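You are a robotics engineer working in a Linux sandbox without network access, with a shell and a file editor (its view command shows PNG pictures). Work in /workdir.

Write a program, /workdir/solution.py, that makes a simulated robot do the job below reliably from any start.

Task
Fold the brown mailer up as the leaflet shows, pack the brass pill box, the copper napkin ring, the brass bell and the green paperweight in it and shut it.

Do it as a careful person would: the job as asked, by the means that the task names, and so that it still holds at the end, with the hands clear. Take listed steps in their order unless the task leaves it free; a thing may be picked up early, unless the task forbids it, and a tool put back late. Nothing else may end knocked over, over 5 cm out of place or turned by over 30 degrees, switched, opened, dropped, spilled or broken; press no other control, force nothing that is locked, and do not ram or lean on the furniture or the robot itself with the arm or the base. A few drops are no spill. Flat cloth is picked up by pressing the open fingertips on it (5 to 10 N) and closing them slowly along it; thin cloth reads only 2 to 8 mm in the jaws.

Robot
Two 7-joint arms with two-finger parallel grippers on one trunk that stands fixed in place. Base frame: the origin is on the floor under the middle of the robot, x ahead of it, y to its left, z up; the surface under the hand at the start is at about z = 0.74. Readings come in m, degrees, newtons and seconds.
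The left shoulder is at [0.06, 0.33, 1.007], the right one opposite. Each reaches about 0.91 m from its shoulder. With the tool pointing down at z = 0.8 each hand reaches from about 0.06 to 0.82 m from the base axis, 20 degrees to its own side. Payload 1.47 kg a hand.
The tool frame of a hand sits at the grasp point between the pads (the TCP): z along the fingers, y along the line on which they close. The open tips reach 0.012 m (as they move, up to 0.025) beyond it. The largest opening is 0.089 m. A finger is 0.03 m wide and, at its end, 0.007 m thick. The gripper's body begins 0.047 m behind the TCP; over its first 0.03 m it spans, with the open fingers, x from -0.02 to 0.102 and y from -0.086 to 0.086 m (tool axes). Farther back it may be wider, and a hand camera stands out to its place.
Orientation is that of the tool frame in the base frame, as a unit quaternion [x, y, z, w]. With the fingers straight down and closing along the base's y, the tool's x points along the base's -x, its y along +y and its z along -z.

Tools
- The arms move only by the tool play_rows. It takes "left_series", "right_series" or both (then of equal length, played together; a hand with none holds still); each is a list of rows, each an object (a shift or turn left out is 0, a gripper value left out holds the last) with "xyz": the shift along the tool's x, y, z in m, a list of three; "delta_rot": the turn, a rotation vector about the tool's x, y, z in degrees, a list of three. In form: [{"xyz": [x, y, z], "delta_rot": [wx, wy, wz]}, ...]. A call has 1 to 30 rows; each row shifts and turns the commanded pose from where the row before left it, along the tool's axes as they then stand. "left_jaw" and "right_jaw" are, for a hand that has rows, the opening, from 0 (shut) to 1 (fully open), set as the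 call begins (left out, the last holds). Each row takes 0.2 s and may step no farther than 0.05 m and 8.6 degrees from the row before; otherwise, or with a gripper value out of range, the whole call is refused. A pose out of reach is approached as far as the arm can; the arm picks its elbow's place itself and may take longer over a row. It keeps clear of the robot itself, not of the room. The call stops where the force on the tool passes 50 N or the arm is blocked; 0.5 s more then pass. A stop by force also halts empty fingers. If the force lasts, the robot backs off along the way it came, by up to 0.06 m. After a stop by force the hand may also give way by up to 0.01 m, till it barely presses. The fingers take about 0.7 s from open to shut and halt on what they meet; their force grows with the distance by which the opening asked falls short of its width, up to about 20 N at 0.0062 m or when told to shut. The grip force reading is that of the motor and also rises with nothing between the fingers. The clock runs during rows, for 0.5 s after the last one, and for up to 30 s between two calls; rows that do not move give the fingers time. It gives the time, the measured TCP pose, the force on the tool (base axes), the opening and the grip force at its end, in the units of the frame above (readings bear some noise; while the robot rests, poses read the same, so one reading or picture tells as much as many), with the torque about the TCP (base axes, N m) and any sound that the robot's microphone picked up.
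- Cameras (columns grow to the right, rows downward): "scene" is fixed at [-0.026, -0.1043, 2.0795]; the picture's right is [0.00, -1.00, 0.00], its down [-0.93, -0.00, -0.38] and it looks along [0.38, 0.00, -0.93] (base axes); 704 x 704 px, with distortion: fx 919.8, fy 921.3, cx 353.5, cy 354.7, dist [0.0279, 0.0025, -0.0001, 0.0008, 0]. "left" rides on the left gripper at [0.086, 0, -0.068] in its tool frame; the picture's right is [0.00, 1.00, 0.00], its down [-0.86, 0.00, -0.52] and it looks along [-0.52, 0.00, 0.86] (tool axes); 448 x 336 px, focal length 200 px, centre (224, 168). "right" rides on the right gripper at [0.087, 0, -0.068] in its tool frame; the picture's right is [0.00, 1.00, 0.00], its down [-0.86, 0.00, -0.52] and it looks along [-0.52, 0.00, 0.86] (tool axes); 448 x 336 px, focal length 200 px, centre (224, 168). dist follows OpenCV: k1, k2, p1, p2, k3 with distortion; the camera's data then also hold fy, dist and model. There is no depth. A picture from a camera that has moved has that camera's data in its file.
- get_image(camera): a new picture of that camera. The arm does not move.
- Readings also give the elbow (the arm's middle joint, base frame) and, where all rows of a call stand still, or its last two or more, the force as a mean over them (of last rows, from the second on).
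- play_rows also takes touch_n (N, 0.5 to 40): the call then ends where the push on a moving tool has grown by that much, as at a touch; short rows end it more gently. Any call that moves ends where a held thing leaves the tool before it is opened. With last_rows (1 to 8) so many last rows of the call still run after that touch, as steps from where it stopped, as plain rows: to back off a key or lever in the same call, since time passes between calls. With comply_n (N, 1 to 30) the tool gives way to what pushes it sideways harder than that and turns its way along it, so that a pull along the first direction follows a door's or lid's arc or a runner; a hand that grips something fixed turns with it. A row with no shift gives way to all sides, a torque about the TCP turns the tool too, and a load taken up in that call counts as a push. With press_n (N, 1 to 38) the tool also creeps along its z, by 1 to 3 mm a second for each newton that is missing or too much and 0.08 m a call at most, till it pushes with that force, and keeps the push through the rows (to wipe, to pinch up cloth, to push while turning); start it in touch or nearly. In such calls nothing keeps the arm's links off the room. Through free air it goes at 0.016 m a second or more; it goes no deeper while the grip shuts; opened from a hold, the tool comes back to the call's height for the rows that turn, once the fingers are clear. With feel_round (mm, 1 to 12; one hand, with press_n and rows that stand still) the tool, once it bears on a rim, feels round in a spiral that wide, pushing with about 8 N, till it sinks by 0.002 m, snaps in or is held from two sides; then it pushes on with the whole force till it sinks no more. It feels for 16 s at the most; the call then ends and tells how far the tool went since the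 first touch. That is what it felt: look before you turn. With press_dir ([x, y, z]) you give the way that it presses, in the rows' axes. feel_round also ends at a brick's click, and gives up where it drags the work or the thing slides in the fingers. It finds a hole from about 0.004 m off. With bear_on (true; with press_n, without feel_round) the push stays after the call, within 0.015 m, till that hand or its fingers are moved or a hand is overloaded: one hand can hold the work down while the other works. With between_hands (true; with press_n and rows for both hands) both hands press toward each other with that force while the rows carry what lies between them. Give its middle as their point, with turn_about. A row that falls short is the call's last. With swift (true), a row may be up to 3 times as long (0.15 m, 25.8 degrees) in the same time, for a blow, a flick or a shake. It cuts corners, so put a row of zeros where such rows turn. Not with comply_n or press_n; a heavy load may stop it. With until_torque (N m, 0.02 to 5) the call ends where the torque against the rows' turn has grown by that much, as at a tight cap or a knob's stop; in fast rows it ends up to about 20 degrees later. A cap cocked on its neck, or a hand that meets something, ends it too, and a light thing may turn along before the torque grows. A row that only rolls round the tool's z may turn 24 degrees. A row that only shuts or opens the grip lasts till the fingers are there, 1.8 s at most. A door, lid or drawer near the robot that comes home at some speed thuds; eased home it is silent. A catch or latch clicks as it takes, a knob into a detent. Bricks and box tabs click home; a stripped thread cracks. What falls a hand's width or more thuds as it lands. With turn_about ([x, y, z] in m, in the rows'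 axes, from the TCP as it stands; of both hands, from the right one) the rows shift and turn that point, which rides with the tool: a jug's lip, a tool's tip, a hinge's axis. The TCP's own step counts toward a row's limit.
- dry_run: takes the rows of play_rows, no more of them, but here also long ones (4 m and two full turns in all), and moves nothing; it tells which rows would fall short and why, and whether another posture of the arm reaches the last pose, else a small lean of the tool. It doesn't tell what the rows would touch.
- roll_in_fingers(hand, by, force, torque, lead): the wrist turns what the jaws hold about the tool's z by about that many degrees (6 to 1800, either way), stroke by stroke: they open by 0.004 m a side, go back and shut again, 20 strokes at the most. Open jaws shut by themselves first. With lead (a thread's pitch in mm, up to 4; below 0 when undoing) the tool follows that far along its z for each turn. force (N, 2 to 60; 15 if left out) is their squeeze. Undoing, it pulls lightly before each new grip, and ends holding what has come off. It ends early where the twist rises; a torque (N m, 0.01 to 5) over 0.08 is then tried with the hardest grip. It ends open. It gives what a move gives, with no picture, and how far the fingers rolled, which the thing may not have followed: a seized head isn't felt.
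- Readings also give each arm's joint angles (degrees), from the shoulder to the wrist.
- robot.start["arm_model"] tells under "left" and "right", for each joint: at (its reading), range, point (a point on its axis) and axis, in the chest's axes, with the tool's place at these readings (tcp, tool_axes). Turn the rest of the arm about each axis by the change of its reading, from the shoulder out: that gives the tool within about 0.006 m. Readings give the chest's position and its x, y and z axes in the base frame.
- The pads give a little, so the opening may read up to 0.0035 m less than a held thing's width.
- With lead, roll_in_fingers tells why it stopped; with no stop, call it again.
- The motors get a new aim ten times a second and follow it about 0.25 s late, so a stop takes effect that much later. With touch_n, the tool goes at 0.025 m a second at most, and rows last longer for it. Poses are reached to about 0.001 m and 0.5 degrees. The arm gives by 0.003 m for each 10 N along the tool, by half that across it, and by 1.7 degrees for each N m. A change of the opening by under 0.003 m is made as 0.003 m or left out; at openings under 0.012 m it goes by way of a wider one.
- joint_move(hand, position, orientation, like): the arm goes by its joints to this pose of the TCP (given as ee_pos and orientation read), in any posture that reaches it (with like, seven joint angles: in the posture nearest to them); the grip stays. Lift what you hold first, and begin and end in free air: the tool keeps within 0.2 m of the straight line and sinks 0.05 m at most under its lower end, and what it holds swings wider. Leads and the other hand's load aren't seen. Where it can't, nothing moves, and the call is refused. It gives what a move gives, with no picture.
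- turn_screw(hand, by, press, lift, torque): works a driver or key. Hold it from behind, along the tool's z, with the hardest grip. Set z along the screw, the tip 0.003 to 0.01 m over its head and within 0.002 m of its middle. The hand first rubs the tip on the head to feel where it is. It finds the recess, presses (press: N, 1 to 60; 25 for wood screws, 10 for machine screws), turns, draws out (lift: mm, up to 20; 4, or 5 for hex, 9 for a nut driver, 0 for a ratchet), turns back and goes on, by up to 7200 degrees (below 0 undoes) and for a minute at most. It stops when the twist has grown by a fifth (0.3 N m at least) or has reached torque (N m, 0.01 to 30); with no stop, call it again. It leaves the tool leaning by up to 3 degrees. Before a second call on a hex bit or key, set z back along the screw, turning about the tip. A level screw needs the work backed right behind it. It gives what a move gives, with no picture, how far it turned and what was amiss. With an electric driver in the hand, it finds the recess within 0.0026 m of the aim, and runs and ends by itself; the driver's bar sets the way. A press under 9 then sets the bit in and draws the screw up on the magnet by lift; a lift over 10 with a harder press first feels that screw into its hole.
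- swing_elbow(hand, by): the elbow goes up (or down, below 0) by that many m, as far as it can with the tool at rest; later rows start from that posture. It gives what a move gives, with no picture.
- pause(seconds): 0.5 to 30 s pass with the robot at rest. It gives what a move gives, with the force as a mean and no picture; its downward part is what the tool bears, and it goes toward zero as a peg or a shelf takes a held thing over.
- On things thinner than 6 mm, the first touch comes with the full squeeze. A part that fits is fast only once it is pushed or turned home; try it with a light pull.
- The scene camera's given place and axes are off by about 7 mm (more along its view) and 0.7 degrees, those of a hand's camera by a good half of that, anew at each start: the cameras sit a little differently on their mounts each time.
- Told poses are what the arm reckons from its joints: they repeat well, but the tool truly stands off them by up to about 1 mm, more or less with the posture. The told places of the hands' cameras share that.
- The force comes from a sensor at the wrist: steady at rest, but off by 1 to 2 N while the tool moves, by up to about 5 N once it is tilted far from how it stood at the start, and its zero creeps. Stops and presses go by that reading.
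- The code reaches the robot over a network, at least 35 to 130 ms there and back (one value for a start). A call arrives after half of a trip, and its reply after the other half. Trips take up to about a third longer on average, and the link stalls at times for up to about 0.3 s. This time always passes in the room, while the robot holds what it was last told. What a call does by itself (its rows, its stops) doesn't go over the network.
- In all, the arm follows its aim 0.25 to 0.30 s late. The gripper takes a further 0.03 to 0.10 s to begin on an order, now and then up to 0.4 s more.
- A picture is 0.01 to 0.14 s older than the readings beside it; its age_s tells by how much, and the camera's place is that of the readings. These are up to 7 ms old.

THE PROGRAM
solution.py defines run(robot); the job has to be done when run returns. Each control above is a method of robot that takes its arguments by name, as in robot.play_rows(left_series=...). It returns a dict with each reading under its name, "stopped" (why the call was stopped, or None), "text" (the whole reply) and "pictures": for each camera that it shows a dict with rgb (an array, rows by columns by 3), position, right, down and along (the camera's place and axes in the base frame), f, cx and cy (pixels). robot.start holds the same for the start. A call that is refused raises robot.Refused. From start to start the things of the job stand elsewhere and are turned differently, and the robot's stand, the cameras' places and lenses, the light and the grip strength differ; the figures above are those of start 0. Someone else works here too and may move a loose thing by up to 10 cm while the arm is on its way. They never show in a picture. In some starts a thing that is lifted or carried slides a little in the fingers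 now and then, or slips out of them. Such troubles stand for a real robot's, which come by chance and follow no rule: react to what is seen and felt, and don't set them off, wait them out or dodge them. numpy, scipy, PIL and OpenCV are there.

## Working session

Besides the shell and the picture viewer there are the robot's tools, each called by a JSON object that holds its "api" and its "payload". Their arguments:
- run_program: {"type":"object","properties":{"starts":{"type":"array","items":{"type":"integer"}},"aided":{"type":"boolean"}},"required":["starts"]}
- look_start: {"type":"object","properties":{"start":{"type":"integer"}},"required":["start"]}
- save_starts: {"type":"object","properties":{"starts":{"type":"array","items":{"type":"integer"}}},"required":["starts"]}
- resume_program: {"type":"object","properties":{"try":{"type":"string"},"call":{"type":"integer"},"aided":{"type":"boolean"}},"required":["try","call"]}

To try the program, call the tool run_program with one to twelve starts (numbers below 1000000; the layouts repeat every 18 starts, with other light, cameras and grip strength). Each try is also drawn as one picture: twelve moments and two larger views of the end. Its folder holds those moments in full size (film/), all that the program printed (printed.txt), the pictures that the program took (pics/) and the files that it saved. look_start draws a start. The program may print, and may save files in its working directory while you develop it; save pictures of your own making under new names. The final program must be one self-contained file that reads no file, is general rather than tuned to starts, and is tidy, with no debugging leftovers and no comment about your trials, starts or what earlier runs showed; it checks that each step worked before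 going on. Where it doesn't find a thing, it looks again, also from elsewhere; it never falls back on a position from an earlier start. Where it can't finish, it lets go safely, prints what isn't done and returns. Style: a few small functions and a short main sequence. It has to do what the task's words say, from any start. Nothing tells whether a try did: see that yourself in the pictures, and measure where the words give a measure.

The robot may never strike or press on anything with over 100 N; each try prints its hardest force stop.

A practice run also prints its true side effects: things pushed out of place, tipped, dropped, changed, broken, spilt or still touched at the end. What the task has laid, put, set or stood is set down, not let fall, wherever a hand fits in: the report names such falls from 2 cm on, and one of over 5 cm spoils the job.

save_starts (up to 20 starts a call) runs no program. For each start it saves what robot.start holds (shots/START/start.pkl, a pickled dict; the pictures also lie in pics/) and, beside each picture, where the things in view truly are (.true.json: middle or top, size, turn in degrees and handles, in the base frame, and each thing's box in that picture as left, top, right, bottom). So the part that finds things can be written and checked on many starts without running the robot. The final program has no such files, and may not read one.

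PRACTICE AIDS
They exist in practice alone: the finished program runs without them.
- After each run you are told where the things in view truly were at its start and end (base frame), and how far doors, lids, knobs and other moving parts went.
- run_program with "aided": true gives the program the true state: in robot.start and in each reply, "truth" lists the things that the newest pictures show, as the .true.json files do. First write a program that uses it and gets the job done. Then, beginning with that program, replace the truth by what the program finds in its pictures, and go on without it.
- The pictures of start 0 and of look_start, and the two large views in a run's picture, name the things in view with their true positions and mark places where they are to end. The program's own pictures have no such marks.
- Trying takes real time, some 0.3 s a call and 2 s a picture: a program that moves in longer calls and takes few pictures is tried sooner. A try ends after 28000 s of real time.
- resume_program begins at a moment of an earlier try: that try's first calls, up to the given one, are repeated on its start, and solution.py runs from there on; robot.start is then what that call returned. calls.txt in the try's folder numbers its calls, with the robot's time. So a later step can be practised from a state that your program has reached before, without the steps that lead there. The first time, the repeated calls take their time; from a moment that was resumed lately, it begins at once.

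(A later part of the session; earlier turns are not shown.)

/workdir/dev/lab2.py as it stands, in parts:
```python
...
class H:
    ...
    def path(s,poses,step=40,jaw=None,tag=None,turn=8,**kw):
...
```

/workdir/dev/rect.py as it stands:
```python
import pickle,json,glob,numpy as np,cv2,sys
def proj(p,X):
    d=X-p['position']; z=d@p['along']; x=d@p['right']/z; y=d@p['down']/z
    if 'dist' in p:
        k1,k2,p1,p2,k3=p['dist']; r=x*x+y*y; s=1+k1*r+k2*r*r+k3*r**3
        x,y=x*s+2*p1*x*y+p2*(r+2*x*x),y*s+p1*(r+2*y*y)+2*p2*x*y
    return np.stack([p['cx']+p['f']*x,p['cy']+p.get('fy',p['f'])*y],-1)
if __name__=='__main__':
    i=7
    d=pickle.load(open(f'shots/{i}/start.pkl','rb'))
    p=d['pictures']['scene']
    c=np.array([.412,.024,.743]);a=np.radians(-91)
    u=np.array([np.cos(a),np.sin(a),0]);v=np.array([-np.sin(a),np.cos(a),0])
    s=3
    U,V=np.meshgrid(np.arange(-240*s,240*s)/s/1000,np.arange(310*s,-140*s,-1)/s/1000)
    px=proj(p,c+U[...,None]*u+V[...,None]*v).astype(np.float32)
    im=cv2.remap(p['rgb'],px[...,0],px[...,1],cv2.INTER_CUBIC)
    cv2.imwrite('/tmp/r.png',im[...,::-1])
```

```bash
cd /workdir && cat dev/steps.py
```

```text
def pry(g,A,B,hinge,d,r,dig=7,to=55,brace=0):
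    """hinge point (u,v); d outward unit dir; r panel length"""
    hinge=np.array(hinge,float); d=np.array(d,float)
    P=lambda e,w: B.P(*(hinge+d*e),w)
    k=lambda a: np.interp(a,(0,16,34,60),(0,-1,0,4))
    for rate in (4,4,2,1,.5):
        B.path([P(r+7,25),P(r+7,8),P(r+6,-.5),P(r,-.5)])
        e=r-dig; p,R=g.cmd[A.n]; out=g.M@(np.array([*d,0])*B.m)
        g.go({B.n:P(e,-.5),A.n:(p+out*brace/1000,R)},step=.004); B.show('edge')
        B.path([P((e+k(a))*cd(a),(e+k(a))*sd(a)) for a in [*np.arange(6,34,rate),*np.arange(34,to+1,5)]],tag='lift')
        ok=np.linalg.norm(B.F())>3.5
        g.go({B.n:P((r+8)*cd(to),(r+8)*sd(to)),A.n:(p,R)},step=.008)
        B.path([P(r+12,30),P(r+12,8)])
        g.look(B.n)
        if ok: return
def front_wall(g,A,B):
    A.set(out=28,back=14,cam='out').mv(40,20,90)
    B.set(cam='out',op=40,pad=(0,-1),back=-7,out=0).jm(27,-125,80); B.jaw(40)
    A.hold(-5,5,32)
    pry(g,A,B,(27,-59),(0,-1),57,dig=10,to=60,brace=4)
    g.look(B.n)
    A.release(); A.hold(10,25,25)
    B.set(cam='out',back=-10,out=15); B.path([B.P(35,-130,45)]*2,jaw=0)
    B.path([B.P(35,-135,5)]+[B.P(35,-59-57*cd(a)-5,max(5,57*sd(a)-9)) for a in (14,22,30,40,50)]+[B.P(35,-59-44*cd(a)-6*sd(a),1.5+44*sd(a)-6*cd(a)) for a in(90,105,120)],step=12,tag='120')
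    for a in (130,140):
        B.mv(35,-59-44*cd(a)-6*sd(a),1.5+44*sd(a)-6*cd(a),tag=a); g.look(B.n)
    B.path([B.P(35,-65,48),B.P(35,-100,50),B.P(35,-105,90)],step=20)
    g.look(B.n)
    A.release()
def ears(g,A,B):
    A.set(out=15,cam='out'); A.mv(50,0,90); A.hold(20,0,20)
    B.set(cam='front',out=42).jm(170,-100,90)
    for k in (-1,1):
        B.path([B.P(165,k*105,40),B.P(128,k*105,10)])
        for p in ((125,55,14),(112,30,26),(95,25,30),(70,27,30),(58,30,30)):
            B.mv(p[0],k*p[1],p[2],step=15)
        B.mv(55,k*40,26,step=15,tag='ear'); g.look(A.n)
        B.path([B.P(100,k*10,35),B.P(165,0,40)],step=20)
        g.look(A.n,B.n)
    A.release(90)
def wing_pose(B,th,al,be,s=129,e=22,op=3):
    t=np.array([0,cd(th),sd(th)]); n=np.array([0,-sd(th),cd(th)]); d=np.array([cd(al),0,0])+sd(al)*n
    return B.P(*(np.array([82,59,1.5])+s*t+e*d),ax=cd(be)*d+sd(be)*t,cam=t,op=op,pad=None,at=(0,0))
def wing(g,A,B):
    A.set(out=20,cam='out').jm(40,120,90); A.jaw(0)
    B.set(cam='back',op=70,pad=(1,0),out=4).jm(140,188,100); B.jaw(70)
    A.hold(40,186,28)
    pry(g,A,B,(82,188),(1,0),48.5,dig=6,to=65)
    A.release(60)
    g.look(B.n)
    B.path([B.P(150,188,70),wing_pose(B,0,48,0,e=70,op=44)],jaw=44)
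    B.path([wing_pose(B,0,48,0,e=30,op=44)],tag='in')
    B.path([wing_pose(B,0,48,0,e=26,op=3)]*4,jaw=0,tag='pinch')
    g.look(B.n)
def raise_lid(g,A,B):
    A.set(out=25,back=-35,cam=35); A.mv(50,-20,80); A.hold(30,-45,26)
    for th0 in (0,30,60,90):
        B.path([wing_pose(B,th,max(0,48-th*.6),th*.25,e=26) for th in (th0+10,th0+20,th0+30)],tag=th0+30); A.show()
    B.path([wing_pose(B,136,0,30,e=26)],tag=136);g.look(A.n)
    B.path([wing_pose(B,th,max(0,48-th*.4),th*.25,e=26) for th in range(120,59,-10)],tag='back')
    B.jaw(20); B.path([wing_pose(B,60,24,15,e=80)])
    g.look(B.n,A.n,'scene')
    A.release(80)
def side_up(g,A,B):
    A.set(out=15,cam='out'); A.mv(40,0,90)
    B.set(cam='front',op=40,pad=(1,0),out=7).jm(225,0,70); B.jaw(40)
    A.hold(20,0,30)
    pry(g,A,B,(155,0),(1,0),58.5,dig=8,to=55,brace=2)
    B.set(cam='front',out=30); B.path([B.P(235,0,30)]*2,jaw=0)
    B.path([B.P(230,0,5)]+[B.P(93+r*cd(a),0,r*sd(a)) for a,r in ((2,122),(10,112),(20,105))],step=12,tag=20); g.look(A.n)
    for a,r in ((40,98),(60,95),(80,95),(100,95)):
        B.mv(93+r*cd(a),0,r*sd(a),step=12,tag=a); g.look(A.n)
def ear_clamp(g,A):
    A.set(cam='out',op=88,out=5,back=-2)
    A.path([A.P(40,0,100,op=0),A.P(97,0,100,op=0)]); A.path([A.P(97,0,80)]*2,jaw=88)
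    A.mv(97,0,62,step=6)
    for op,w in ((76,58),(64,55),(52,51),(42,48),(32,44),(24,40)):
        t=(88-op)/64
        A.path([A.P(97-25*t*t,3*t,w,op=op,back=-2-7*t)],jaw=op)
    A.shift(0,0,-5,tag='clamp'); g.look('left','right')
def side_arc(B,a): return B.P(93+76*cd(a),0,1.5+76*sd(a),out=np.interp(a,(10,100),(30,5)))
def side_up2(g,A,B):
    B.set(cam='front',op=44,pad=(1,0),out=10); B.path([B.P(235,0,30)]*2,jaw=44)
    B.path([B.P(222,0,25),B.P(220,0,5)]+[B.P(157+54*cd(a)-2,0,max(5,56*sd(a)-9)) for a in (14,22,30,40,52)]+[B.P(168,0,8,out=30)],step=8,tag='wedge'); g.look(A.n)
    B.path([side_arc(B,a) for a in range(10,125,10)],tag='raised'); g.look(A.n)
    B.path([side_arc(B,a) for a in range(110,49,-15)]); g.look(A.n)
def side_roll(g,A,B):
    B.path([side_arc(B,a) for a in range(60,91,10)],tag='again'); g.angles([A.n,B.n])
    for u,w,op,out in ((96,66,44,0),(96,56,44,0),(96,45,42,0),(96,30,38,0),(96,12,34,0),(96,10,24,0),(96,10,16,0),(94,10,6,0)):
        B.path([B.P(u,0,w,op=op,out=out)],step=6,jaw=op,tag=(w,op)); g.angles([A.n,B.n])
        if np.linalg.norm(B.F())>20: break
    B.jaw(30); g.look(A.n,B.n,'scene')
def side_roll2(g,A,B,cams=None):
    cams=cams or [A.n,B.n]
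    B.set(cam='front',op=40,pad=(-1,0),out=20)
    B.path([B.P(200,0,120),B.P(190,0,50)],jaw=40)
    B.path([B.P(99+100*cd(a),0,100*sd(a)) for a in range(40,91,10)],step=15,tag='up'); g.angles(cams)
    for u,w,out in ((85,98,15),(70,85,10),(66,64,0),(82,60,0),(82,56,0),(82,53,0),(62,50,0),(57,40,0)):
        B.path([B.P(u,0,w,out=out)],step=8,tag=(u,w)); g.angles(cams)
        if np.linalg.norm(B.F())>20: return
    B.set(cam='front',pad=(1,0))
    for u,w,op in ((96,25,36),(95,10,32),(95,8,24),(95,8,16),(95,8,12),(95,8,6)):
        B.path([B.P(u,0,w,op=op)],step=6,jaw=op,tag=(w,op)); g.angles(cams)
        if np.linalg.norm(B.F())>20: break
    B.jaw(30); g.look(A.n,B.n,'scene')
def wall_pose(A,a,r,op,lift=0): return A.P(35,-59-r*cd(a)+lift*lift/236,1.5+r*sd(a)+lift,back=a-90,op=op)
def side_up3(g,A,B):
    A.set(cam='out',out=15)
    B.set(cam='front',out=40); B.path([B.P(250,-20,40)],jaw=0)
    A.path([wall_pose(A,70,80,50)],jaw=50); A.path([wall_pose(A,70,26,50)],step=15)
    A.path([wall_pose(A,70,24,3)]*4,jaw=0,tag='pinch'); g.angles([A.n,B.n])
    A.path([wall_pose(A,75,24,3,h) for h in(8,16,24)],tag='lifted'); g.angles([A.n,B.n])
    B.path([B.P(235,-20,7),B.P(201,-20,7)],step=15,tag='under')
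    A.path([wall_pose(A,75,24,3,h) for h in(16,8,0,-4)],tag='down'); g.angles([A.n,B.n])
    for a,r in ((15,108),(30,106),(50,102),(70,98),(90,95)):
        B.mv(93+r*cd(a),-20+a/4.5,r*sd(a),step=12,tag=a,out=np.interp(a,(50,90),(40,20))); g.angles([A.n,B.n])
    B.path([B.P(93+105*cd(a),0,105*sd(a),out=30) for a in(70,50,30,20)]); g.angles([A.n,B.n])
    A.path([wall_pose(A,75,26,3)]); A.path([wall_pose(A,75,26,40)]*2,jaw=40); A.path([wall_pose(A,75,85,40)])
    g.look(A.n,B.n)
def side_roll3(g,A,B,cams=None):
    cams=cams or [A.n,B.n]
    B.set(cam='front',op=40,pad=(-1,0),out=20)
    B.path([B.P(200,0,40,out=25)]*2,jaw=40)
    B.path([B.P(99+100*cd(a),0,100*sd(a)) for a in range(30,91,10)],step=15,tag='up'); g.angles(cams)
    for u,w,out in ((85,96,15),(70,85,10),(62,68,5),(60,55,0),(58,40,0)):
        B.path([B.P(u,0,w,out=out)],step=8,tag=(u,w)); g.angles(cams)
        if np.linalg.norm(B.F())>20: return
    B.set(cam='front',pad=(1,0))
    for u,w,op in ((96,25,36),(96,12,32),(96,10,24),(96,10,16),(95,10,6)):
        B.path([B.P(u,0,w,op=op)],step=6,jaw=op,tag=(w,op)); g.angles(cams)
        if np.linalg.norm(B.F())>20: break
    B.jaw(30); g.look(A.n,B.n,'scene')
def fine(g,side='right'):
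    for c in('left','right'): g.pic(c)
    a=[g.truth[f'brown mailer {side} '+n]['now'] for n in('outer wall','wall top','inner wall')]; s=np.cumsum(a)
    print('    ',a,[round(g.last['clock']-g.truth[f'brown mailer {side} '+n]['clock']) for n in('outer wall','wall top','inner wall')],'tab u %.2f w %.2f'%(93.2+cd(s)@[58,7,59],1.5+sd(s)@[58,7,59]),'T',(g.M.T@g.last[side+'_torque']).round(2),g.last[side+'_grip_force'])
def grab_front(g,A,a=88):
    A.set(cam='out',out=20)
    A.path([wall_pose(A,a,85,40)],jaw=40); A.path([wall_pose(A,a,30,40)],step=15)
    A.path([wall_pose(A,a,30,3)]*4,jaw=0,tag='pinch')
def drop_front(g,A,a=88):
    A.set(cam='out',out=20)
    A.path([wall_pose(A,a,30,40)]*2,jaw=40); A.path([wall_pose(A,a,85,40)])
def side2(g,A,B):
    cams=[A.n,B.n]
    B.set(cam='front',op=44,pad=(1,0),out=33).jm(250,0,60); B.jaw(44)
    A.path([A.P(35,-60,31.5+h,back=-2,op=3) for h in(10,20,28)],tag='lifted'); g.angles(cams)
    B.path([B.P(235,0,7),B.P(203,0,7)],step=15,tag='under')
    g.go({A.n:A.P(35,-60,28,back=-2,op=3),B.n:B.P(200,0,10)},step=.008); B.show('down'); g.angles(cams)
    for a,r,o in ((15,102,33),(30,95,33),(50,88,30),(70,80,20),(90,78,8)):
        B.mv(93+r*cd(a),0,r*sd(a),step=12,tag=a,out=o); g.angles(cams)
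    B.path([B.P(93+r*cd(a),0,r*sd(a),out=o) for a,r,o in ((70,85,20),(50,95,30),(35,110,35),(30,135,35))]); g.angles(cams)
def roll4(g,A,B):
    cams=[A.n,B.n]
    B.set(cam='front',op=40,pad=(-1,0),out=20)
    B.path([B.P(225,0,90,out=25),B.P(215,0,40,out=25)],jaw=40)
    B.path([B.P(99+100*cd(a),0,100*sd(a)) for a in range(30,91,10)],step=15,tag='up'); g.angles(cams)
    B.path([B.P(u,0,w,out=out) for u,w,out in ((85,96,15),(70,85,10),(62,68,5),(60,55,0),(58,40,0))],step=8,tag='over'); g.angles(cams)
    B.set(cam='front',pad=(1,0))
    for u,v,w,op,b in ((96,10,26,36,-15),(96,25,19,28,-30),(96,25,18,18,-30)):
        B.path([B.P(u,v,w,op=op,back=b)],step=6,jaw=op,tag=(w,op)); fine(g,B.n)
    B.set(cam='front',back=-30,op=10)
    B.path([B.P(90,25,18)]*3,jaw=7,tag='sq'); fine(g,B.n)
    for want in (10,20,30,36,41,45):
        B.shift(*((B.F()-(0,0,want))*(.3,.3,.36)),tag=want)
        if 'click' in g.last['text']: break
    fine(g,B.n)
    B.path([B.P(90,25,16)]); B.path([B.P(90,25,16)]*2,jaw=24); B.path([B.P(90,10,50,back=-15),B.P(90,0,85,back=0)]); fine(g,B.n)
def pack(g,A,name,u,v,turn=.6,H=130):
    t=g.truth[name]; c=np.array(t['centre']); sh=np.array([.06,-.33*A.s])
    A.set(cam='front',back=-13,op=42)
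    az=lambda p: np.arctan2(p[1]-sh[1],p[0]-sh[0])
    drop=A.P(u*A.s,v,9.5); Z=Rot.from_euler('z',az(c)-az(drop[0])-A.s*turn).as_matrix()
    foot=g.c+g.M@np.array([u,v,3])/1000
    grip=(np.array([c[0],c[1],.74])+Z@(drop[0]-foot),Z@drop[1])
    up=lambda p,h:(p[0]+UP*h/1000,p[1])
    swing(A,up(grip,H),jaw=70); g.pic(A.n)
    A.path([up(grip,40),grip],step=25); A.jaw(t['size'][0]*1000-8,4,tag='grip')
    A.path([up(grip,H)],tag='up'); A.path([up(grip,H)]*4,tag='weigh')
    swing(A,A.P(60,-35,H)); A.mv(60,-35,125); A.path([A.P(u*A.s,v-12,75)]); g.pic(A.n)
    A.path([A.P(u*A.s,v,45),up(drop,5),drop],step=15,tag='down')
    A.jaw(t['size'][0]*1000+7)
    A.path([A.P(u*A.s,v,45),A.P(u*A.s,v-12,75),A.P(60,-35,125)])
def fork(h,al,e,op=3,be=33,w=130,v0=61):
    d=np.array([cd(al),-sd(al),0])
    return h.P(*(np.array([81.5,v0,w+(e-14)*np.tan(np.radians(be))])+e*d),ax=cd(be)*d+sd(be)*UP,cam=UP,op=op,pad=None,at=(0,0))
def crimp(h,al,op,r=38,be=30,w=140,v0=61,back=0):
    return h.P(81.5+r*cd(al)+2*sd(al)+back,v0-r*sd(al)+2*cd(al)+(6 if al<90 else 0),w,ax=(cd(be),0,sd(be)),cam=UP,op=op,pad=(0,-1),at=(15,0))
def wings(g):
    cams=['left','right','scene']
    for h in(g.L,g.R): swing(h,fork(h,0,85,40),jaw=40)
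    both(g,[lambda h:fork(h,0,14)]); both(g,[lambda h:fork(h,0,14)]*4,jaw=0,tag='pinch')
    for a in(30,60,85):
        both(g,[lambda h,b=b:fork(h,b,14) for b in(a-20,a-10,a)],tag=a); g.angles(cams)
    both(g,[lambda h,b=b:fork(h,b,14) for b in(75,65,55,45)]); both(g,[lambda h:fork(h,45,14)]*2,jaw=30)
    both(g,[lambda h:fork(h,45,70),lambda h:crimp(h,35,50,back=35)]); g.angles(cams)
    both(g,[lambda h:crimp(h,35,50,back=35)],jaw=50)
    both(g,[lambda h,b=b:crimp(h,b,50) for b in range(35,116,10)],tag=115); g.angles(cams)
    for a in (130,145,160,175):
        op=38*sd(a)+4.5
        both(g,[lambda h:crimp(h,a,op)],jaw=op,tag=a); g.angles(cams)
    for a in (150,125):
        op=38*sd(a)+4.5
        both(g,[lambda h:crimp(h,a,op)],jaw=op)
    both(g,[lambda h:crimp(h,100,op),lambda h:crimp(h,100,op,back=60)]); g.look(*cams)
def ridge(ph): return np.array([0,59-114.6*cd(ph),59.5+114.6*sd(ph)])
def tuck_pose(h,b,r=16,op=3,dz=0,ph=91):
    d=np.array([0,-cd(ph-b),sd(ph-b)])
    return h.P(*(ridge(ph)+r*d+UP*dz),ax=d,cam=(1,0,0),op=op,pad=None,at=(0,0))
def straddle(h,ph,b,lam,op,r=35,dz=0):
    d=np.array([0,-cd(ph-b),sd(ph-b)]); n=np.array([0,sd(ph-b),cd(ph-b)])
    return h.P(*(ridge(ph)+r*d+1.5*n+UP*dz+(0,np.clip(ph-b+10,0,20)*.3,0)),ax=(0,-sd(lam),cd(lam)),cam=(1,0,0),op=op,pad=(0,-1),at=(0,0))
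def tuck(g,B):
    cams=['left','right','scene']
    swing(B,B.P(150,20,260,cam='out',ax=UP),jaw=40)
    B.path([tuck_pose(B,0,80),tuck_pose(B,0,16)]); B.jaw(0,4,tag='pinch')
    B.path([tuck_pose(B,0,dz=-3)],tag='pre')
    for a in(25,50,75):
        B.path([tuck_pose(B,b,dz=-3) for b in(a-16,a-8,a)],tag=a); g.angles(cams)
    B.path([tuck_pose(B,b) for b in(65,55,45,38)]); B.jaw(30); B.path([tuck_pose(B,38,70),straddle(B,91,30,0,50,dz=35)]); g.look(*cams)
def shut(g,B):
    cams=['left','right','scene']
    B.jaw(46)
    B.path([straddle(B,91,b,0,46) for b in range(30,111,10)],tag=110); g.angles(cams)
    B.path([straddle(B,91,122,-10,34)],jaw=34,tag=122); g.angles(cams)
    for ph in(80,70,60,50,40,30,22):
        B.path([straddle(B,ph,120,np.interp(ph,(22,91),(43,-10)),34)],tag=ph); g.angles(cams)
def tuck_pose(h,b,far=0,op=3,be=25,ph=89):
    d=np.array([0,-cd(ph-b),sd(ph-b)]); ax=cd(be)*np.array([1,0,0])+sd(be)*d
    return h.P(*(ridge(ph)+24*d+(48,0,0)+far*ax),ax=ax,cam=-d,op=op,pad=None,at=(0,0))
def hold_wall(g,A,N=18):
    A.set(cam='out',out=25,op=60).jm(190,0,190); A.path([A.P(125,0,100),A.P(102,0,66)],jaw=60); A.mv(102,0,55,step=5,tag='wall')
    for want in(N*.8,N): A.shift(*((A.F()-(0,0,want))*(.3,.3,.45)),tag='held')
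def tuck(g,B):
    cams=['left','right','scene']
    B.set(cam='out',out=50).jm(190,40,240)
    B.path([tuck_pose(B,0,70)],jaw=40); B.path([tuck_pose(B,0)]); B.jaw(0,4,tag='pinch')
    for a in(48,96):
        B.path([tuck_pose(B,b) for b in range(a-40,a+1,8)],tag=a); g.angles(cams)
    B.path([tuck_pose(B,b) for b in range(88,47,-8)]); B.jaw(20); B.path([tuck_pose(B,48,70)]); g.look(*cams)
def shut(g,B):
    cams=['left','right','scene']
    B.path([B.P(110,30,240,out=20),straddle(B,89,30,0,50,dz=35)],jaw=46)
    B.path([straddle(B,89,b,0,46) for b in range(30,111,10)],tag=110); g.angles(cams)
    for ph,lam in((89,-5),(80,-5),(70,-5),(60,0),(50,5),(40,10),(30,15),(22,20)):
        op=(35*sd(118)+2.2)/sd(ph+lam)
        B.path([straddle(B,ph,118,lam,op)],jaw=op,tag=ph); g.angles(cams)

def shut(g,B):
    cams=['left','right','scene']
    B.path([B.P(110,30,240,out=20),straddle(B,89,45,0,50,dz=30,r=38)],jaw=50)
    for ph,b in((89,45),(83,55),(77,66),(75,80),(73,95),(70,110)):
        B.path([straddle(B,ph,b,0,50,r=38)],tag=b); g.angles(cams)
    for ph,lam in((60,0),(50,5),(40,10),(30,15),(22,20)):
        op=(35*sd(118)+2.2)/sd(ph+lam)
        B.path([straddle(B,ph,118,lam,op)],jaw=op,tag=ph); g.angles(cams)
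```

```bash
cd /workdir && cat dev/lab2.py dev/e19.py dev/e18.py dev/s1.py dev/mk.sh; cat dev/kin.py | head -80
```

```text
CAM={'out':(1,0,0),'in':(-1,0,0),'front':(0,-1,0),'back':(0,1,0)}
class H:
    def __init__(s,g,name):
        s.g=g; s.n=name; s.s=1 if name=='right' else -1; s.m=np.array([s.s,1,1]); s.o=np.zeros(3)
        s.kw=dict(out=0,back=0,cam='front',op=0,at=(0,0))
        if 'arm_model' in g.r.start: s.arm=Arm(g.r.start['arm_model'][name],np.array(g.r.start['chest position']))
    def set(s,**kw): s.kw={**dict(out=0,back=0,cam='front',op=0,at=(0,0)),**kw}; return s
    def P(s,u,v,w,**kw):
        k={**s.kw,**kw}; g=s.g
        z=-np.array([np.tan(np.radians(k['out'])),np.tan(np.radians(k['back'])),1])
        if k.get('ax') is not None: z=-np.array(k['ax'],float)
        cam=CAM[k['cam']] if isinstance(k['cam'],str) else k['cam'] if np.ndim(k['cam']) else (cd(k['cam']),sd(k['cam']),0)
        R=g.M@frame(z*s.m,np.array(cam)*s.m)
        s.o=np.array([k['at'][0]/1000,s.s*k['at'][1]/1000,tip_len(k['op']/1000)])
        if k.get('pad') is not None: s.o[1]+=np.sign(R[:,1]@g.M@(np.array([*k['pad'],0])*s.m))*k['op']/2000
        return g.c+g.M@(np.array([u,v,w])*s.m)/1000-R@s.o,R
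    def pt(s):
        p,R=s.g.pose(s.n); return s.g.M.T@(p+R@s.o-s.g.c)*1000*s.m
    def F(s): return s.g.M.T@s.g.force(s.n)*s.m
    def show(s,tag=''):
        L=s.g.last
        print(tag,s.n[0],s.pt().round(1),'F',s.F().round(1),'op',round(L[s.n+'_opening']*1000,1),'t',L['clock'],np.round(L[s.n+'_joint angles']).astype(int))
    def warn(s):
        for l in s.g.last['text'].split('\n'):
            if not re.match('(clock|left_|right_|chest|left joints|right joints|stop)',l): print('     !',l[-150:])
    def path(s,poses,step=40,jaw=None,tag=None,turn=8,**kw):
        g=s.g; rows=[]; c=g.cmd[s.n]
        for p in poses:
            n=max(1,int(np.ceil(np.linalg.norm(p[0]-c[0])*1000/step)),int(np.ceil(np.degrees(Rot.from_matrix(c[1].T@p[1]).magnitude())/turn)))
            rows+=g.line(c,p,n); c=p
        r=g.play({s.n:rows},{} if jaw is None else {s.n:jaw/1000},**kw); s.warn()
        if 'out of reach' in g.last['text']: raise SystemError('reach')
        if tag is not None: s.show(tag)
        return r
    def mv(s,u,v,w,step=40,jaw=None,tag=None,touch_n=None,**kw):
        return s.path([s.P(u,v,w,**kw)],step,jaw,tag,**({'touch_n':touch_n} if touch_n else {}))
    def jm(s,u,v,w,**kw):
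        pose=s.P(u,v,w,**kw); q=s.arm.best(pose,0); g=s.g
        rep=g.r.joint_move(hand=s.n,position=pose[0].tolist(),orientation=Rot.from_matrix(pose[1]).as_quat().tolist(),like=np.degrees(q).tolist())
        g.note(rep); g.cmd[s.n]=pose
        if rep['stopped']: print('jm',rep['stopped']); g.sync(s.n)
    def shift(s,du,dv,dw,**kw):
        p,R=s.g.cmd[s.n]; return s.path([(p+s.g.M@(np.array([du,dv,dw])*s.m)/1000,R)],**kw)
    def jaw(s,op,n=3,tag=None):
        s.g.play({s.n:[s.g.cmd[s.n]]*n},{s.n:op/1000}); s.warn()
        if tag is not None: s.show(tag)
    def hold(s,u,v,N=35,top=40):
        s.path([s.P(u,v,top),s.P(u,v,12),s.P(u,v,6),s.P(u,v,1)]); s.held=(u,v)
        for want in (N*.9,N,N):
            s.shift(*((s.F()-(0,0,want))*(.6,.6,.5)))
        s.show('hold')
    def release(s,top=40):
        s.path([s.P(*s.held,6),s.P(*s.held,top)],step=15)
class G(Rig):
    def __init__(s,robot):
        super().__init__(robot)
        if 'brown mailer' not in s.truth:
            for c in('left','right','scene'): s.pic(c)
        s.c,s.M=s.box(); s.L=H(s,'left'); s.R=H(s,'right')
    def look(s,*cams):
        s.angles(cams or ('left','right')); s.c,s.M=s.box()
def split(h,pose):
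    p,R=pose; z=R[:,2]; a=np.cross(-UP,z); tilt=a/max(np.linalg.norm(a),1e-9)*np.arccos(np.clip(-z[2],-1,1))
    x=Rot.from_rotvec(-tilt).apply(R[:,0]); d=p[:2]-(.06,-.33*h.s)
    return np.r_[p,tilt,(np.arctan2(x[1],x[0])-np.arctan2(d[1],d[0])+np.pi)%(2*np.pi)-np.pi]
def join(h,s):
    d=s[:2]-(.06,-.33*h.s); a=s[6]+np.arctan2(d[1],d[0])
    return s[:3],Rot.from_rotvec(s[3:6]).as_matrix()@frame(-UP,(np.cos(a),np.sin(a),0))
def swing(h,pose,**kw):
    a,b=split(h,h.g.cmd[h.n]),split(h,pose)
    n=int(max(np.linalg.norm((b-a)[:3])/.035,(np.linalg.norm((b-a)[3:])+np.linalg.norm((b-a)[:2])*2)/.13))+1
    h.path([join(h,a+(b-a)*t) for t in np.arange(1,n+1)/n],**kw)
def both(g,fs,jaw=None,tag=None,step=15):
    rows={}
    for h in(g.L,g.R): rows[h.n]=[]
    c={h.n:g.cmd[h.n] for h in(g.L,g.R)}
    for f in fs:
        p={h.n:f(h) for h in(g.L,g.R)}
        n=max(max(1,int(np.ceil(np.linalg.norm(p[k][0]-c[k][0])*1000/step)),int(np.ceil(np.degrees(Rot.from_matrix(c[k][1].T@p[k][1]).magnitude())/8))) for k in p)
        for k in p: rows[k]+=g.line(c[k],p[k],n)
        c=p
    g.play(rows,{} if jaw is None else {k:jaw/1000 for k in rows}); g.L.warn()
    if 'out of reach' in g.last['text']: raise SystemError('reach')
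    if tag is not None: g.L.show(tag); g.R.show(tag)
def run(robot):
    g=G(robot); A=g.R; B=g.L; g.look('left','right','scene'); cams=['left','right','scene']
    B.path([straddle(B,15,112,20,52,r=32)],jaw=52,tag=15); g.angles(cams)
    B.set(cam='out',op=52,pad=(0,1),back=-20); B.P(0,0,0); p=B.pt(); print(p)
    B.set(cam='out',op=72,pad=(0,1)); B.path([B.P(*(p-(0,0,2)))],jaw=72,tag='open'); g.angles(cams)
    for w in(70,66,62,59,56,53):
        B.mv(0,p[1]-3,w,tag=w); g.angles(cams)
    B.mv(0,p[1]-3,70,step=5); B.mv(0,p[1]-3,130,step=10); g.angles(cams)
    A.shift(20,0,50); robot.pause(seconds=10); g.angles(cams); robot.pause(seconds=20); g.angles(cams)
def run(robot):
    g=G(robot); A=g.R; B=g.L; g.look('left','right','scene')
    both(g,[lambda h:h.P(220,20,200,cam='in',out=30,back=0,ax=None)],step=40)
    hold_wall(g,A)
    tuck(g,B); shut(g,B)
import pickle
def run(robot):
    c=Arms(robot); shots=[]
    for i,(x,y,z,roll) in enumerate(((420,210,1010,-135),(460,260,1020,-70),(480,200,1010,15),(450,230,990,105))):
        for h in c.hands:
            h.jump(h.over(np.array([x,-y*h.side,z]),roll))
        for h in c.hands:
            r=c.call('get_image',camera=h.name); shots.append((h.name,r['pictures'][h.name],r.get('truth')))
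    pickle.dump(shots,open('shots.pkl','wb'))
cat dev/lib0.py dev/kin.py dev/lab2.py dev/steps.py dev/$1.py > solution.py
cat >> solution.py <<'E2'
_run=run
def run(robot):
    try: _run(robot)
    except SystemError as e: print('ABORT',e)
E2
class Arm:
    def __init__(s,model,chest):
        s.at=np.radians(model['at']); s.lim=np.radians(model['range'])
        s.pts=np.array(model['point'])+chest; s.axes=np.array(model['axis'])
        s.tcp=np.array(model['tcp'])+chest; s.R=np.array(model['tool_axes']).T
        s.K=[np.cross(np.eye(3),a) for a in s.axes]
    def fk(s,q):
        R=np.eye(3); t=np.zeros(3); P=[]; A=[]
        for p,a,K,d in zip(s.pts,s.axes,s.K,q-s.at):
            P.append(R@p+t); A.append(R@a)
            R=R@(np.eye(3)+np.sin(d)*K+(1-np.cos(d))*K@K); t=P[-1]-R@p
        return R@s.tcp+t,R@s.R,np.array(P),np.array(A)
    def ik(s,pose,q,pref,W=np.array([.3,.3,1,.1,.3,.1,.05]),n=60):
        q=q.copy()
        for i in range(n):
            p,R,P,A=s.fk(q)
            e=np.r_[pose[0]-p,0.3*Rot.from_matrix(pose[1]@R.T).as_rotvec()]
            J=np.vstack([np.cross(A,p-P).T,0.3*A.T])
            Ji=J.T@np.linalg.inv(J@J.T+1e-5*np.eye(6))
            m=np.radians(30)
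            gq=W*(pref-q)+4*(np.maximum(s.lim[:,0]+m-q,0)-np.maximum(q-s.lim[:,1]+m,0))
            d=Ji@e+(0.3 if i<n-6 else 0)*(gq-Ji@J@gq)
            q=np.clip(q+d*min(1,0.4/np.abs(d).max()),s.lim[:,0],s.lim[:,1])
        return q,np.linalg.norm(e)
    def best(s,pose,side):
        az=np.arctan2(pose[0][1]-s.pts[0][1],pose[0][0]-s.pts[0][0])*s.axes[0][2]
        pref=np.array([az+.35,-.2,-.35,2,0,1.2,0]); out=[]
        for j7 in(-2.2,0,2.2):
            q0=pref.copy(); q0[6]=j7
            q,e=s.ik(pose,q0,pref)
            margin=np.degrees(np.minimum(q-s.lim[:,0],s.lim[:,1]-q).min())
            if e<1e-3: out.append((min(margin,30)-10*abs(q[2]-pref[2]),q))
        return max(out,key=lambda o:o[0])[1] if out else None
```

```bash
cd /workdir && cat dev/lib0.py dev/mont.py dev/top.py; python3 - <<'E'
import pickle,json
s=pickle.load(open('runs/068_start0/shots.pkl','rb'))
n,p,t=s[0]
print(n,{k:(v if k!='rgb' else v.shape) for k,v in p.items()})
print(json.dumps(t)[:2500])
E
```

```text
import numpy as np, cv2, time, re
from scipy.spatial.transform import Rotation as Rot
np.set_printoptions(precision=4,suppress=True,linewidth=160)
UP=np.array([0,0,1.])
def unit(v): v=np.asarray(v,float); return v/np.linalg.norm(v)
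def frame(z,x):
    z=unit(z); x=np.asarray(x,float); x=unit(x-z*(x@z)); return np.column_stack([x,np.cross(z,x),z])
def tip_len(opening):
    y=opening/2+0.026-0.035
    return np.sqrt(0.055**2-y*y)-0.042039+0.012
class Rig:
    def __init__(s,robot):
        s.r=robot; s.last=robot.start; s.cmd={}; s.truth={}; s.note(robot.start)
        for h in('left','right'): s.sync(h)
    def note(s,rep):
        s.last={**s.last,**rep}
        t=rep.get('truth')
        if t:
            if isinstance(t,dict): t=t['things']
            for x in t: s.truth[x['name']]=dict(x,clock=s.last['clock'])
    def pose(s,h): return np.array(s.last[h+'_ee_pos']),Rot.from_quat(s.last[h+'_orientation']).as_matrix()
    def force(s,h): return np.array(s.last[h+'_ft_force'])
    def sync(s,h): s.cmd[h]=s.pose(h)
    def play(s,paths,jaws={},**kw):
        n=max(len(p) for p in paths.values())
        for i in range(0,n,30):
            a={}; sent={}
            for h,path in paths.items():
                path=(path+[path[-1]]*(n-len(path)))[i:i+30]
                p,R=s.cmd[h]; rows=[]
                for q,Q in path:
                    rows.append({'xyz':(R.T@(q-p)).tolist(),'delta_rot':Rot.from_matrix(R.T@Q).as_rotvec(degrees=True).tolist()}); p,R=q,Q
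                a[h+'_series']=rows; sent[h]=[s.cmd[h]]+path; s.cmd[h]=(p,R)
                if h in jaws and i==0: a[h+'_jaw']=float(np.clip(jaws[h]/0.0888,0,1))
            rep=s.r.play_rows(**a,**kw); s.note(rep)
            if rep['stopped']:
                print("   stopped:",rep["stopped"][:90]) if "as was asked" not in rep["stopped"] else 0
                if 'passed its limit' in rep['stopped']: raise SystemError('force')
                m=re.search(r'row (\d+)',rep['stopped'])
                for h in paths:
                    if m and "row's line" in rep['stopped']:
                        k=int(m.group(1)); A,B=sent[h][k-1:k+1]; d=B[0]-A[0]
                        t=(s.pose(h)[0]-A[0])@d/max(d@d,1e-12)
                        s.cmd[h]=(A[0]+t*d,A[1]@Rot.from_rotvec(np.clip(t,0,1)*Rot.from_matrix(A[1].T@B[1]).as_rotvec()).as_matrix())
                    else: s.sync(h)
                return rep['stopped']
        for h in paths:
            if np.linalg.norm(s.force(h))<2 and np.linalg.norm(s.pose(h)[0]-s.cmd[h][0])>.0035: print('   resync',h,s.pose(h)[0]-s.cmd[h][0]); s.sync(h)
    def line(s,a,b,n):
        w=Rot.from_matrix(a[1].T@b[1]).as_rotvec()
        return [(a[0]+(b[0]-a[0])*t,a[1]@Rot.from_rotvec(w*t).as_matrix()) for t in np.arange(1,n+1)/n]
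    def go(s,goals,jaws={},step=0.04,turn=8,**kw):
        n=1
        for h,(p,R) in goals.items():
            c=s.cmd[h]
            n=max(n,int(np.ceil(np.linalg.norm(p-c[0])/step)),int(np.ceil(np.degrees(Rot.from_matrix(c[1].T@R).magnitude())/turn)))
        return s.play({h:s.line(s.cmd[h],g,n) for h,g in goals.items()},jaws,**kw)
    def pic(s,cam):
        rep=s.r.get_image(camera=cam); s.note(rep); return rep['pictures'][cam]
    def angles(s,cams=('scene',)):
        for c in cams: s.pic(c)
        now=s.last['clock']
        print('   ANG',' '.join('%s=%.0f'%(''.join(x[0] for x in n.split()[2:]),t['now']) for n,t in sorted(s.truth.items()) if 'now' in t and now-t['clock']<0.3 and abs(t['now'])>1.5),s.truth['brown mailer']['centre'],s.truth['brown mailer']['yaw'],s.truth['brown mailer']['tilt'])
    def box(s):
        m=s.truth['brown mailer']; a=np.radians(m['yaw'])
        return np.array([*m['centre'][:2],0.74]),Rot.from_euler('z',a).as_matrix()
def sd(a): return np.sin(np.radians(a))
def cd(a): return np.cos(np.radians(a))
class Lab(Rig):
    def __init__(s,robot):
        super().__init__(robot); s.c,s.M=s.box(); s.off={'left':np.zeros(3),'right':np.zeros(3)}
    def P(s,h,p,z=(0,0,-1),x=(0,-1,0),op=0,off=(0,0,0)):
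        R=s.M@frame(z,x); o=np.array(off)/1000+[0,0,tip_len(op/1000)]; s.off[h]=o
        return s.c+s.M@np.array(p)/1000-R@o,R
    def pt(s,h):
        p,R=s.pose(h); return s.M.T@(p+R@s.off[h]-s.c)*1000
    def F(s,h): return s.M.T@s.force(h)
    def show(s,h,tag=''):
        p,R=s.pose(h); print(tag,h,'pt',s.pt(h).round(1),'err',(s.M.T@(p-s.cmd[h][0])*1000).round(1),'rot',(s.M.T@Rot.from_matrix(R@s.cmd[h][1].T).as_rotvec(degrees=True)).round(1),'F',s.F(h).round(1),'op',s.last[h+'_opening'],'t',s.last['clock'])
        for l in s.last['text'].split('\n'):
            if 'reach' in l or 'sound' in l or 'hear' in l or 'click' in l: print('     !',l)
    def mv(s,h,p,z=(0,0,-1),x=(0,-1,0),op=0,off=(0,0,0),jaw=None,tag=None,**kw):
        r=s.go({h:s.P(h,p,z,x,op,off)},{} if jaw is None else {h:jaw/1000},**kw)
        if tag is not None: s.show(h,tag)
        return r
    def hold(s,h,n=15): s.play({h:[s.cmd[h]]*8},press_n=n,bear_on=True,press_dir=(s.cmd[h][1].T@-UP).tolist())
    def jaw(s,h,op,n=3): s.play({h:[s.cmd[h]]*n},{h:op/1000})
    def jm(s,h,p,z=(0,0,-1),x=(0,-1,0),op=0,off=(0,0,0),jaw=None,tag=None):
        pose=s.P(h,p,z,x,op,off)
        arm=Arm(s.r.start['arm_model'][h],np.array(s.r.start['chest position']))
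        q=arm.best(pose,0)
        rep=s.r.joint_move(hand=h,position=pose[0].tolist(),orientation=Rot.from_matrix(pose[1]).as_quat().tolist(),like=np.degrees(q).tolist())
        s.note(rep); s.cmd[h]=pose
        print('jm',h,np.degrees(q).round(),rep[h+'_joint angles'],rep['stopped'] or '')
        if rep['stopped']: s.sync(h)
        if jaw is not None: s.jaw(h,jaw)
        if tag is not None: s.show(h,tag)
    def bear(s,h,F,n=3):
        F=np.array(F,float)
        for k in range(n):
            want=F*min(1,(k+1)/2)
            e=s.M@((s.F(h)-want)*np.array([.6,.6,.4]))/1000
            p,R=s.cmd[h]; s.play({h:[(p+e,R)]})
        s.show(h,'bear')
import sys,glob
from PIL import Image,ImageDraw
# usage: mont.py out cols width files...
out,cols,w=sys.argv[1],int(sys.argv[2]),int(sys.argv[3]); fs=sys.argv[4:]
ims=[Image.open(f).convert('RGB') for f in fs]
h=max(int(w*i.height/i.width) for i in ims)
M=Image.new('RGB',(cols*w,h*((len(ims)+cols-1)//cols)))
for j,(i,f) in enumerate(zip(ims,fs)):
    i=i.resize((w,int(w*i.height/i.width)),Image.LANCZOS); ImageDraw.Draw(i).text((3,3),f.split('/')[-1],fill=(255,255,0)); M.paste(i,((j%cols)*w,(j//cols)*h))
M.save(out)
import sys; sys.path.insert(0,'dev')
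from rect import *
ims=[]
for i in range(18):
    d=pickle.load(open(f'shots/{i}/start.pkl','rb')); p=d['pictures']['scene']
    Y,X=np.meshgrid(np.arange(0.75,-0.75,-.0045),np.arange(1.1,0.05,-.0045))
    px=proj(p,np.stack([X,Y,X*0+.74],-1)).astype(np.float32)
    im=cv2.remap(p['rgb'],px[...,0],px[...,1],cv2.INTER_AREA).copy()
    for x in(.2,.3,.4,.7,.8): r=int((1.1-x)/.0045); cv2.line(im,(0,r),(400,r),(255,255,0) if x==.3 else (255,0,0),1)
    cv2.line(im,(167,0),(167,300),(255,0,0),1)
    cv2.putText(im,str(i),(5,20),0,.6,(255,255,0),2); ims.append(im)
    print(i,p['position'],round(p['f']),d['left_ee_pos'],d['right_ee_pos'],d['chest position'])
cv2.imwrite('/tmp/a.png',np.vstack([np.hstack(ims[k:k+6]) for k in(0,6,12)])[...,::-1])
left {'position': array([0.3418, 0.1707, 1.1003]), 'right': array([-0.4435,  0.8963, -0.0009]), 'down': array([0.7657, 0.3794, 0.5195]), 'along': array([ 0.4659,  0.2298, -0.8544]), 'f': 200.3, 'cx': 224.0, 'cy': 168.0, 'age_s': 0.022, 'rgb': (336, 448, 3)}
[{"name": "brown mailer", "centre": [0.401, -0.052, 0.741], "size": [0.186, 0.118, 0.003], "yaw": -106.0, "tilt": 0, "foot_top_z": [0.74, 0.743]}, {"name": "brass pill box", "centre": [0.395, 0.271, 0.751], "size": [0.045, 0.045, 0.023], "yaw": 98.0, "tilt": 0, "foot_top_z": [0.74, 0.763]}, {"name": "brown mailer inside", "top": [0.405, -0.053, 0.743], "size": [0.142, 0.091], "yaw": -106.0}, {"name": "copper napkin ring", "centre": [0.628, 0.167, 0.753], "size": [0.044, 0.044, 0.026], "yaw": 48.0, "tilt": 0, "foot_top_z": [0.74, 0.766]}, {"name": "brass bell", "centre": [0.435, -0.343, 0.756], "size": [0.038, 0.038, 0.033], "yaw": -148.0, "tilt": 0, "foot_top_z": [0.74, 0.773]}, {"name": "green paperweight", "centre": [0.519, -0.374, 0.749], "size": [0.041, 0.041, 0.018], "yaw": -49.0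, "tilt": 0, "foot_top_z": [0.74, 0.758]}, {"name": "brown mailer right back ear", "centre": [0.453, -0.187, 0.741], "handles": [[0.444, -0.206, 0.741]], "moves": "turns", "axis": [-0.96, 0.27, 0.0], "pivot": [0.462, -0.162, 0.741], "now": 0.0, "shut_open": [90.0, 0.0]}, {"name": "brown mailer right wall top", "centre": [0.359, -0.201, 0.741], "moves": "turns", "axis": [-0.96, 0.27, 0.0], "pivot": [0.36, -0.197, 0.741], "now": 0.0, "shut_open": [90.0, 0.0]}, {"name": "brown mailer right outer wall", "centre": [0.368, -0.17, 0.741], "moves": "turns", "axis": [-0.96, 0.27, 0.0], "pivot": [0.376, -0.142, 0.741], "now": -0.0, "shut_open": [90.0, 0.0]}, {"name": "brown mailer right inner wall", "centre": [0.35, -0.231, 0.741], "handles": [[0.345, -0.251, 0.741]], "moves": "turns", "axis": [-0.96, 0.27, 0.0], "pivot": [0.358, -0.204, 0.741], "now": 0.0, "shut_open": [90.0, 0.0]}, {"name": "brown mailer left inner wall", "centre": [0.451, 0.128, 0.741], "handles": [[0.456, 0.148, 0.741]], "moves": "turns", "axis": [0.96, -0.27, 0.0], "pivot": [0.443, 0.101, 0.741], "now": 0.0, "shut_open": [90.0, 0.0]}, {"name": "brown mailer left wall top", "centre": [0.442, 0.097, 0.741], "moves": "turns", "axis": [0.96, -0.27, 0.0], "pivot": [0.441, 0.094, 0.741], "now": 0.0, "shut_open": [90.0, 0.0]}, {"name": "brown mailer right lid wing", "centre": [0.542, -0.198, 0.741], "handles": [[0.549, -0.221, 0.741]], "moves": "turns", "axis": [-0.96, 0.27, 0.0], "pivot": [0.545, -0.177, 0.741], "now": 0.0, "shut_open": [90.0, 0.0]}, {"name": "brown mailer left outer wall", "centre": [0.434, 0.066, 0.741], "moves": "turns", "axis": [0.96, -0.27, 0.0], "pivot": [0.426, 0.038, 0.741], "now": -0.0, "shut_op
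```

View /workdir/start0/pics/000_scene.png

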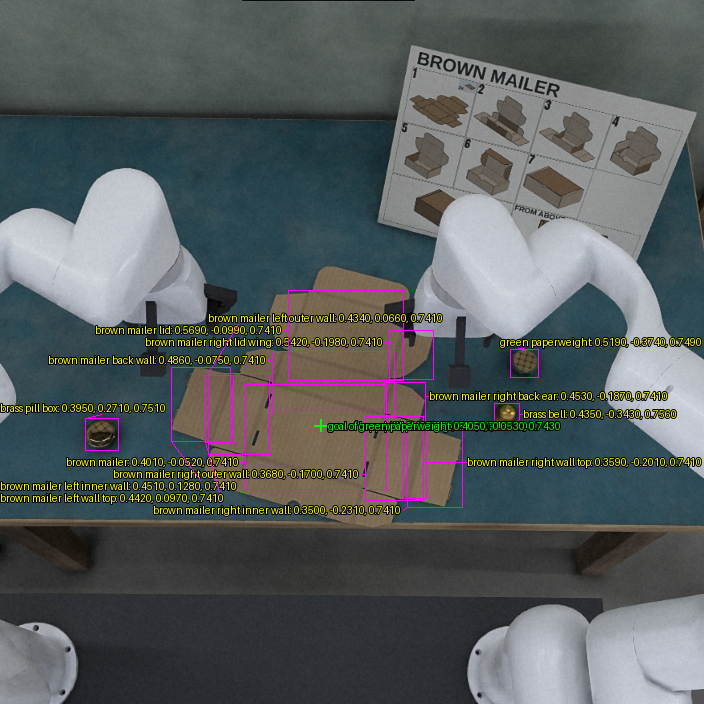

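```bash
cd /workdir && cat > dev/data.py <<'E'
import pickle,glob,re,numpy as np
def surveys():
    out={}
    for f in glob.glob('/workdir/runs/06[78]_start*/shots.pkl'):
        k=int(re.search(r'start(\d+)',f)[1]); s=pickle.load(open(f,'rb'))
        t={x['name']:x for _,_,tt in s for x in (tt or [])}
        out[k]=([(n,p) for n,p,_ in s],t)
    return dict(sorted(out.items()))
E
python3 - <<'E'
import sys; sys.path.insert(0,'dev')
from data import *; import cv2
S=surveys()
ims=[S[k][0][6+i%2][1]['rgb'] for i,k in enumerate(list(S)[:12])]
cv2.imwrite('/tmp/a.png',np.vstack([np.hstack(ims[i:i+4]) for i in(0,4,8)])[...,::-1])
E
```

```text
(no output)
```

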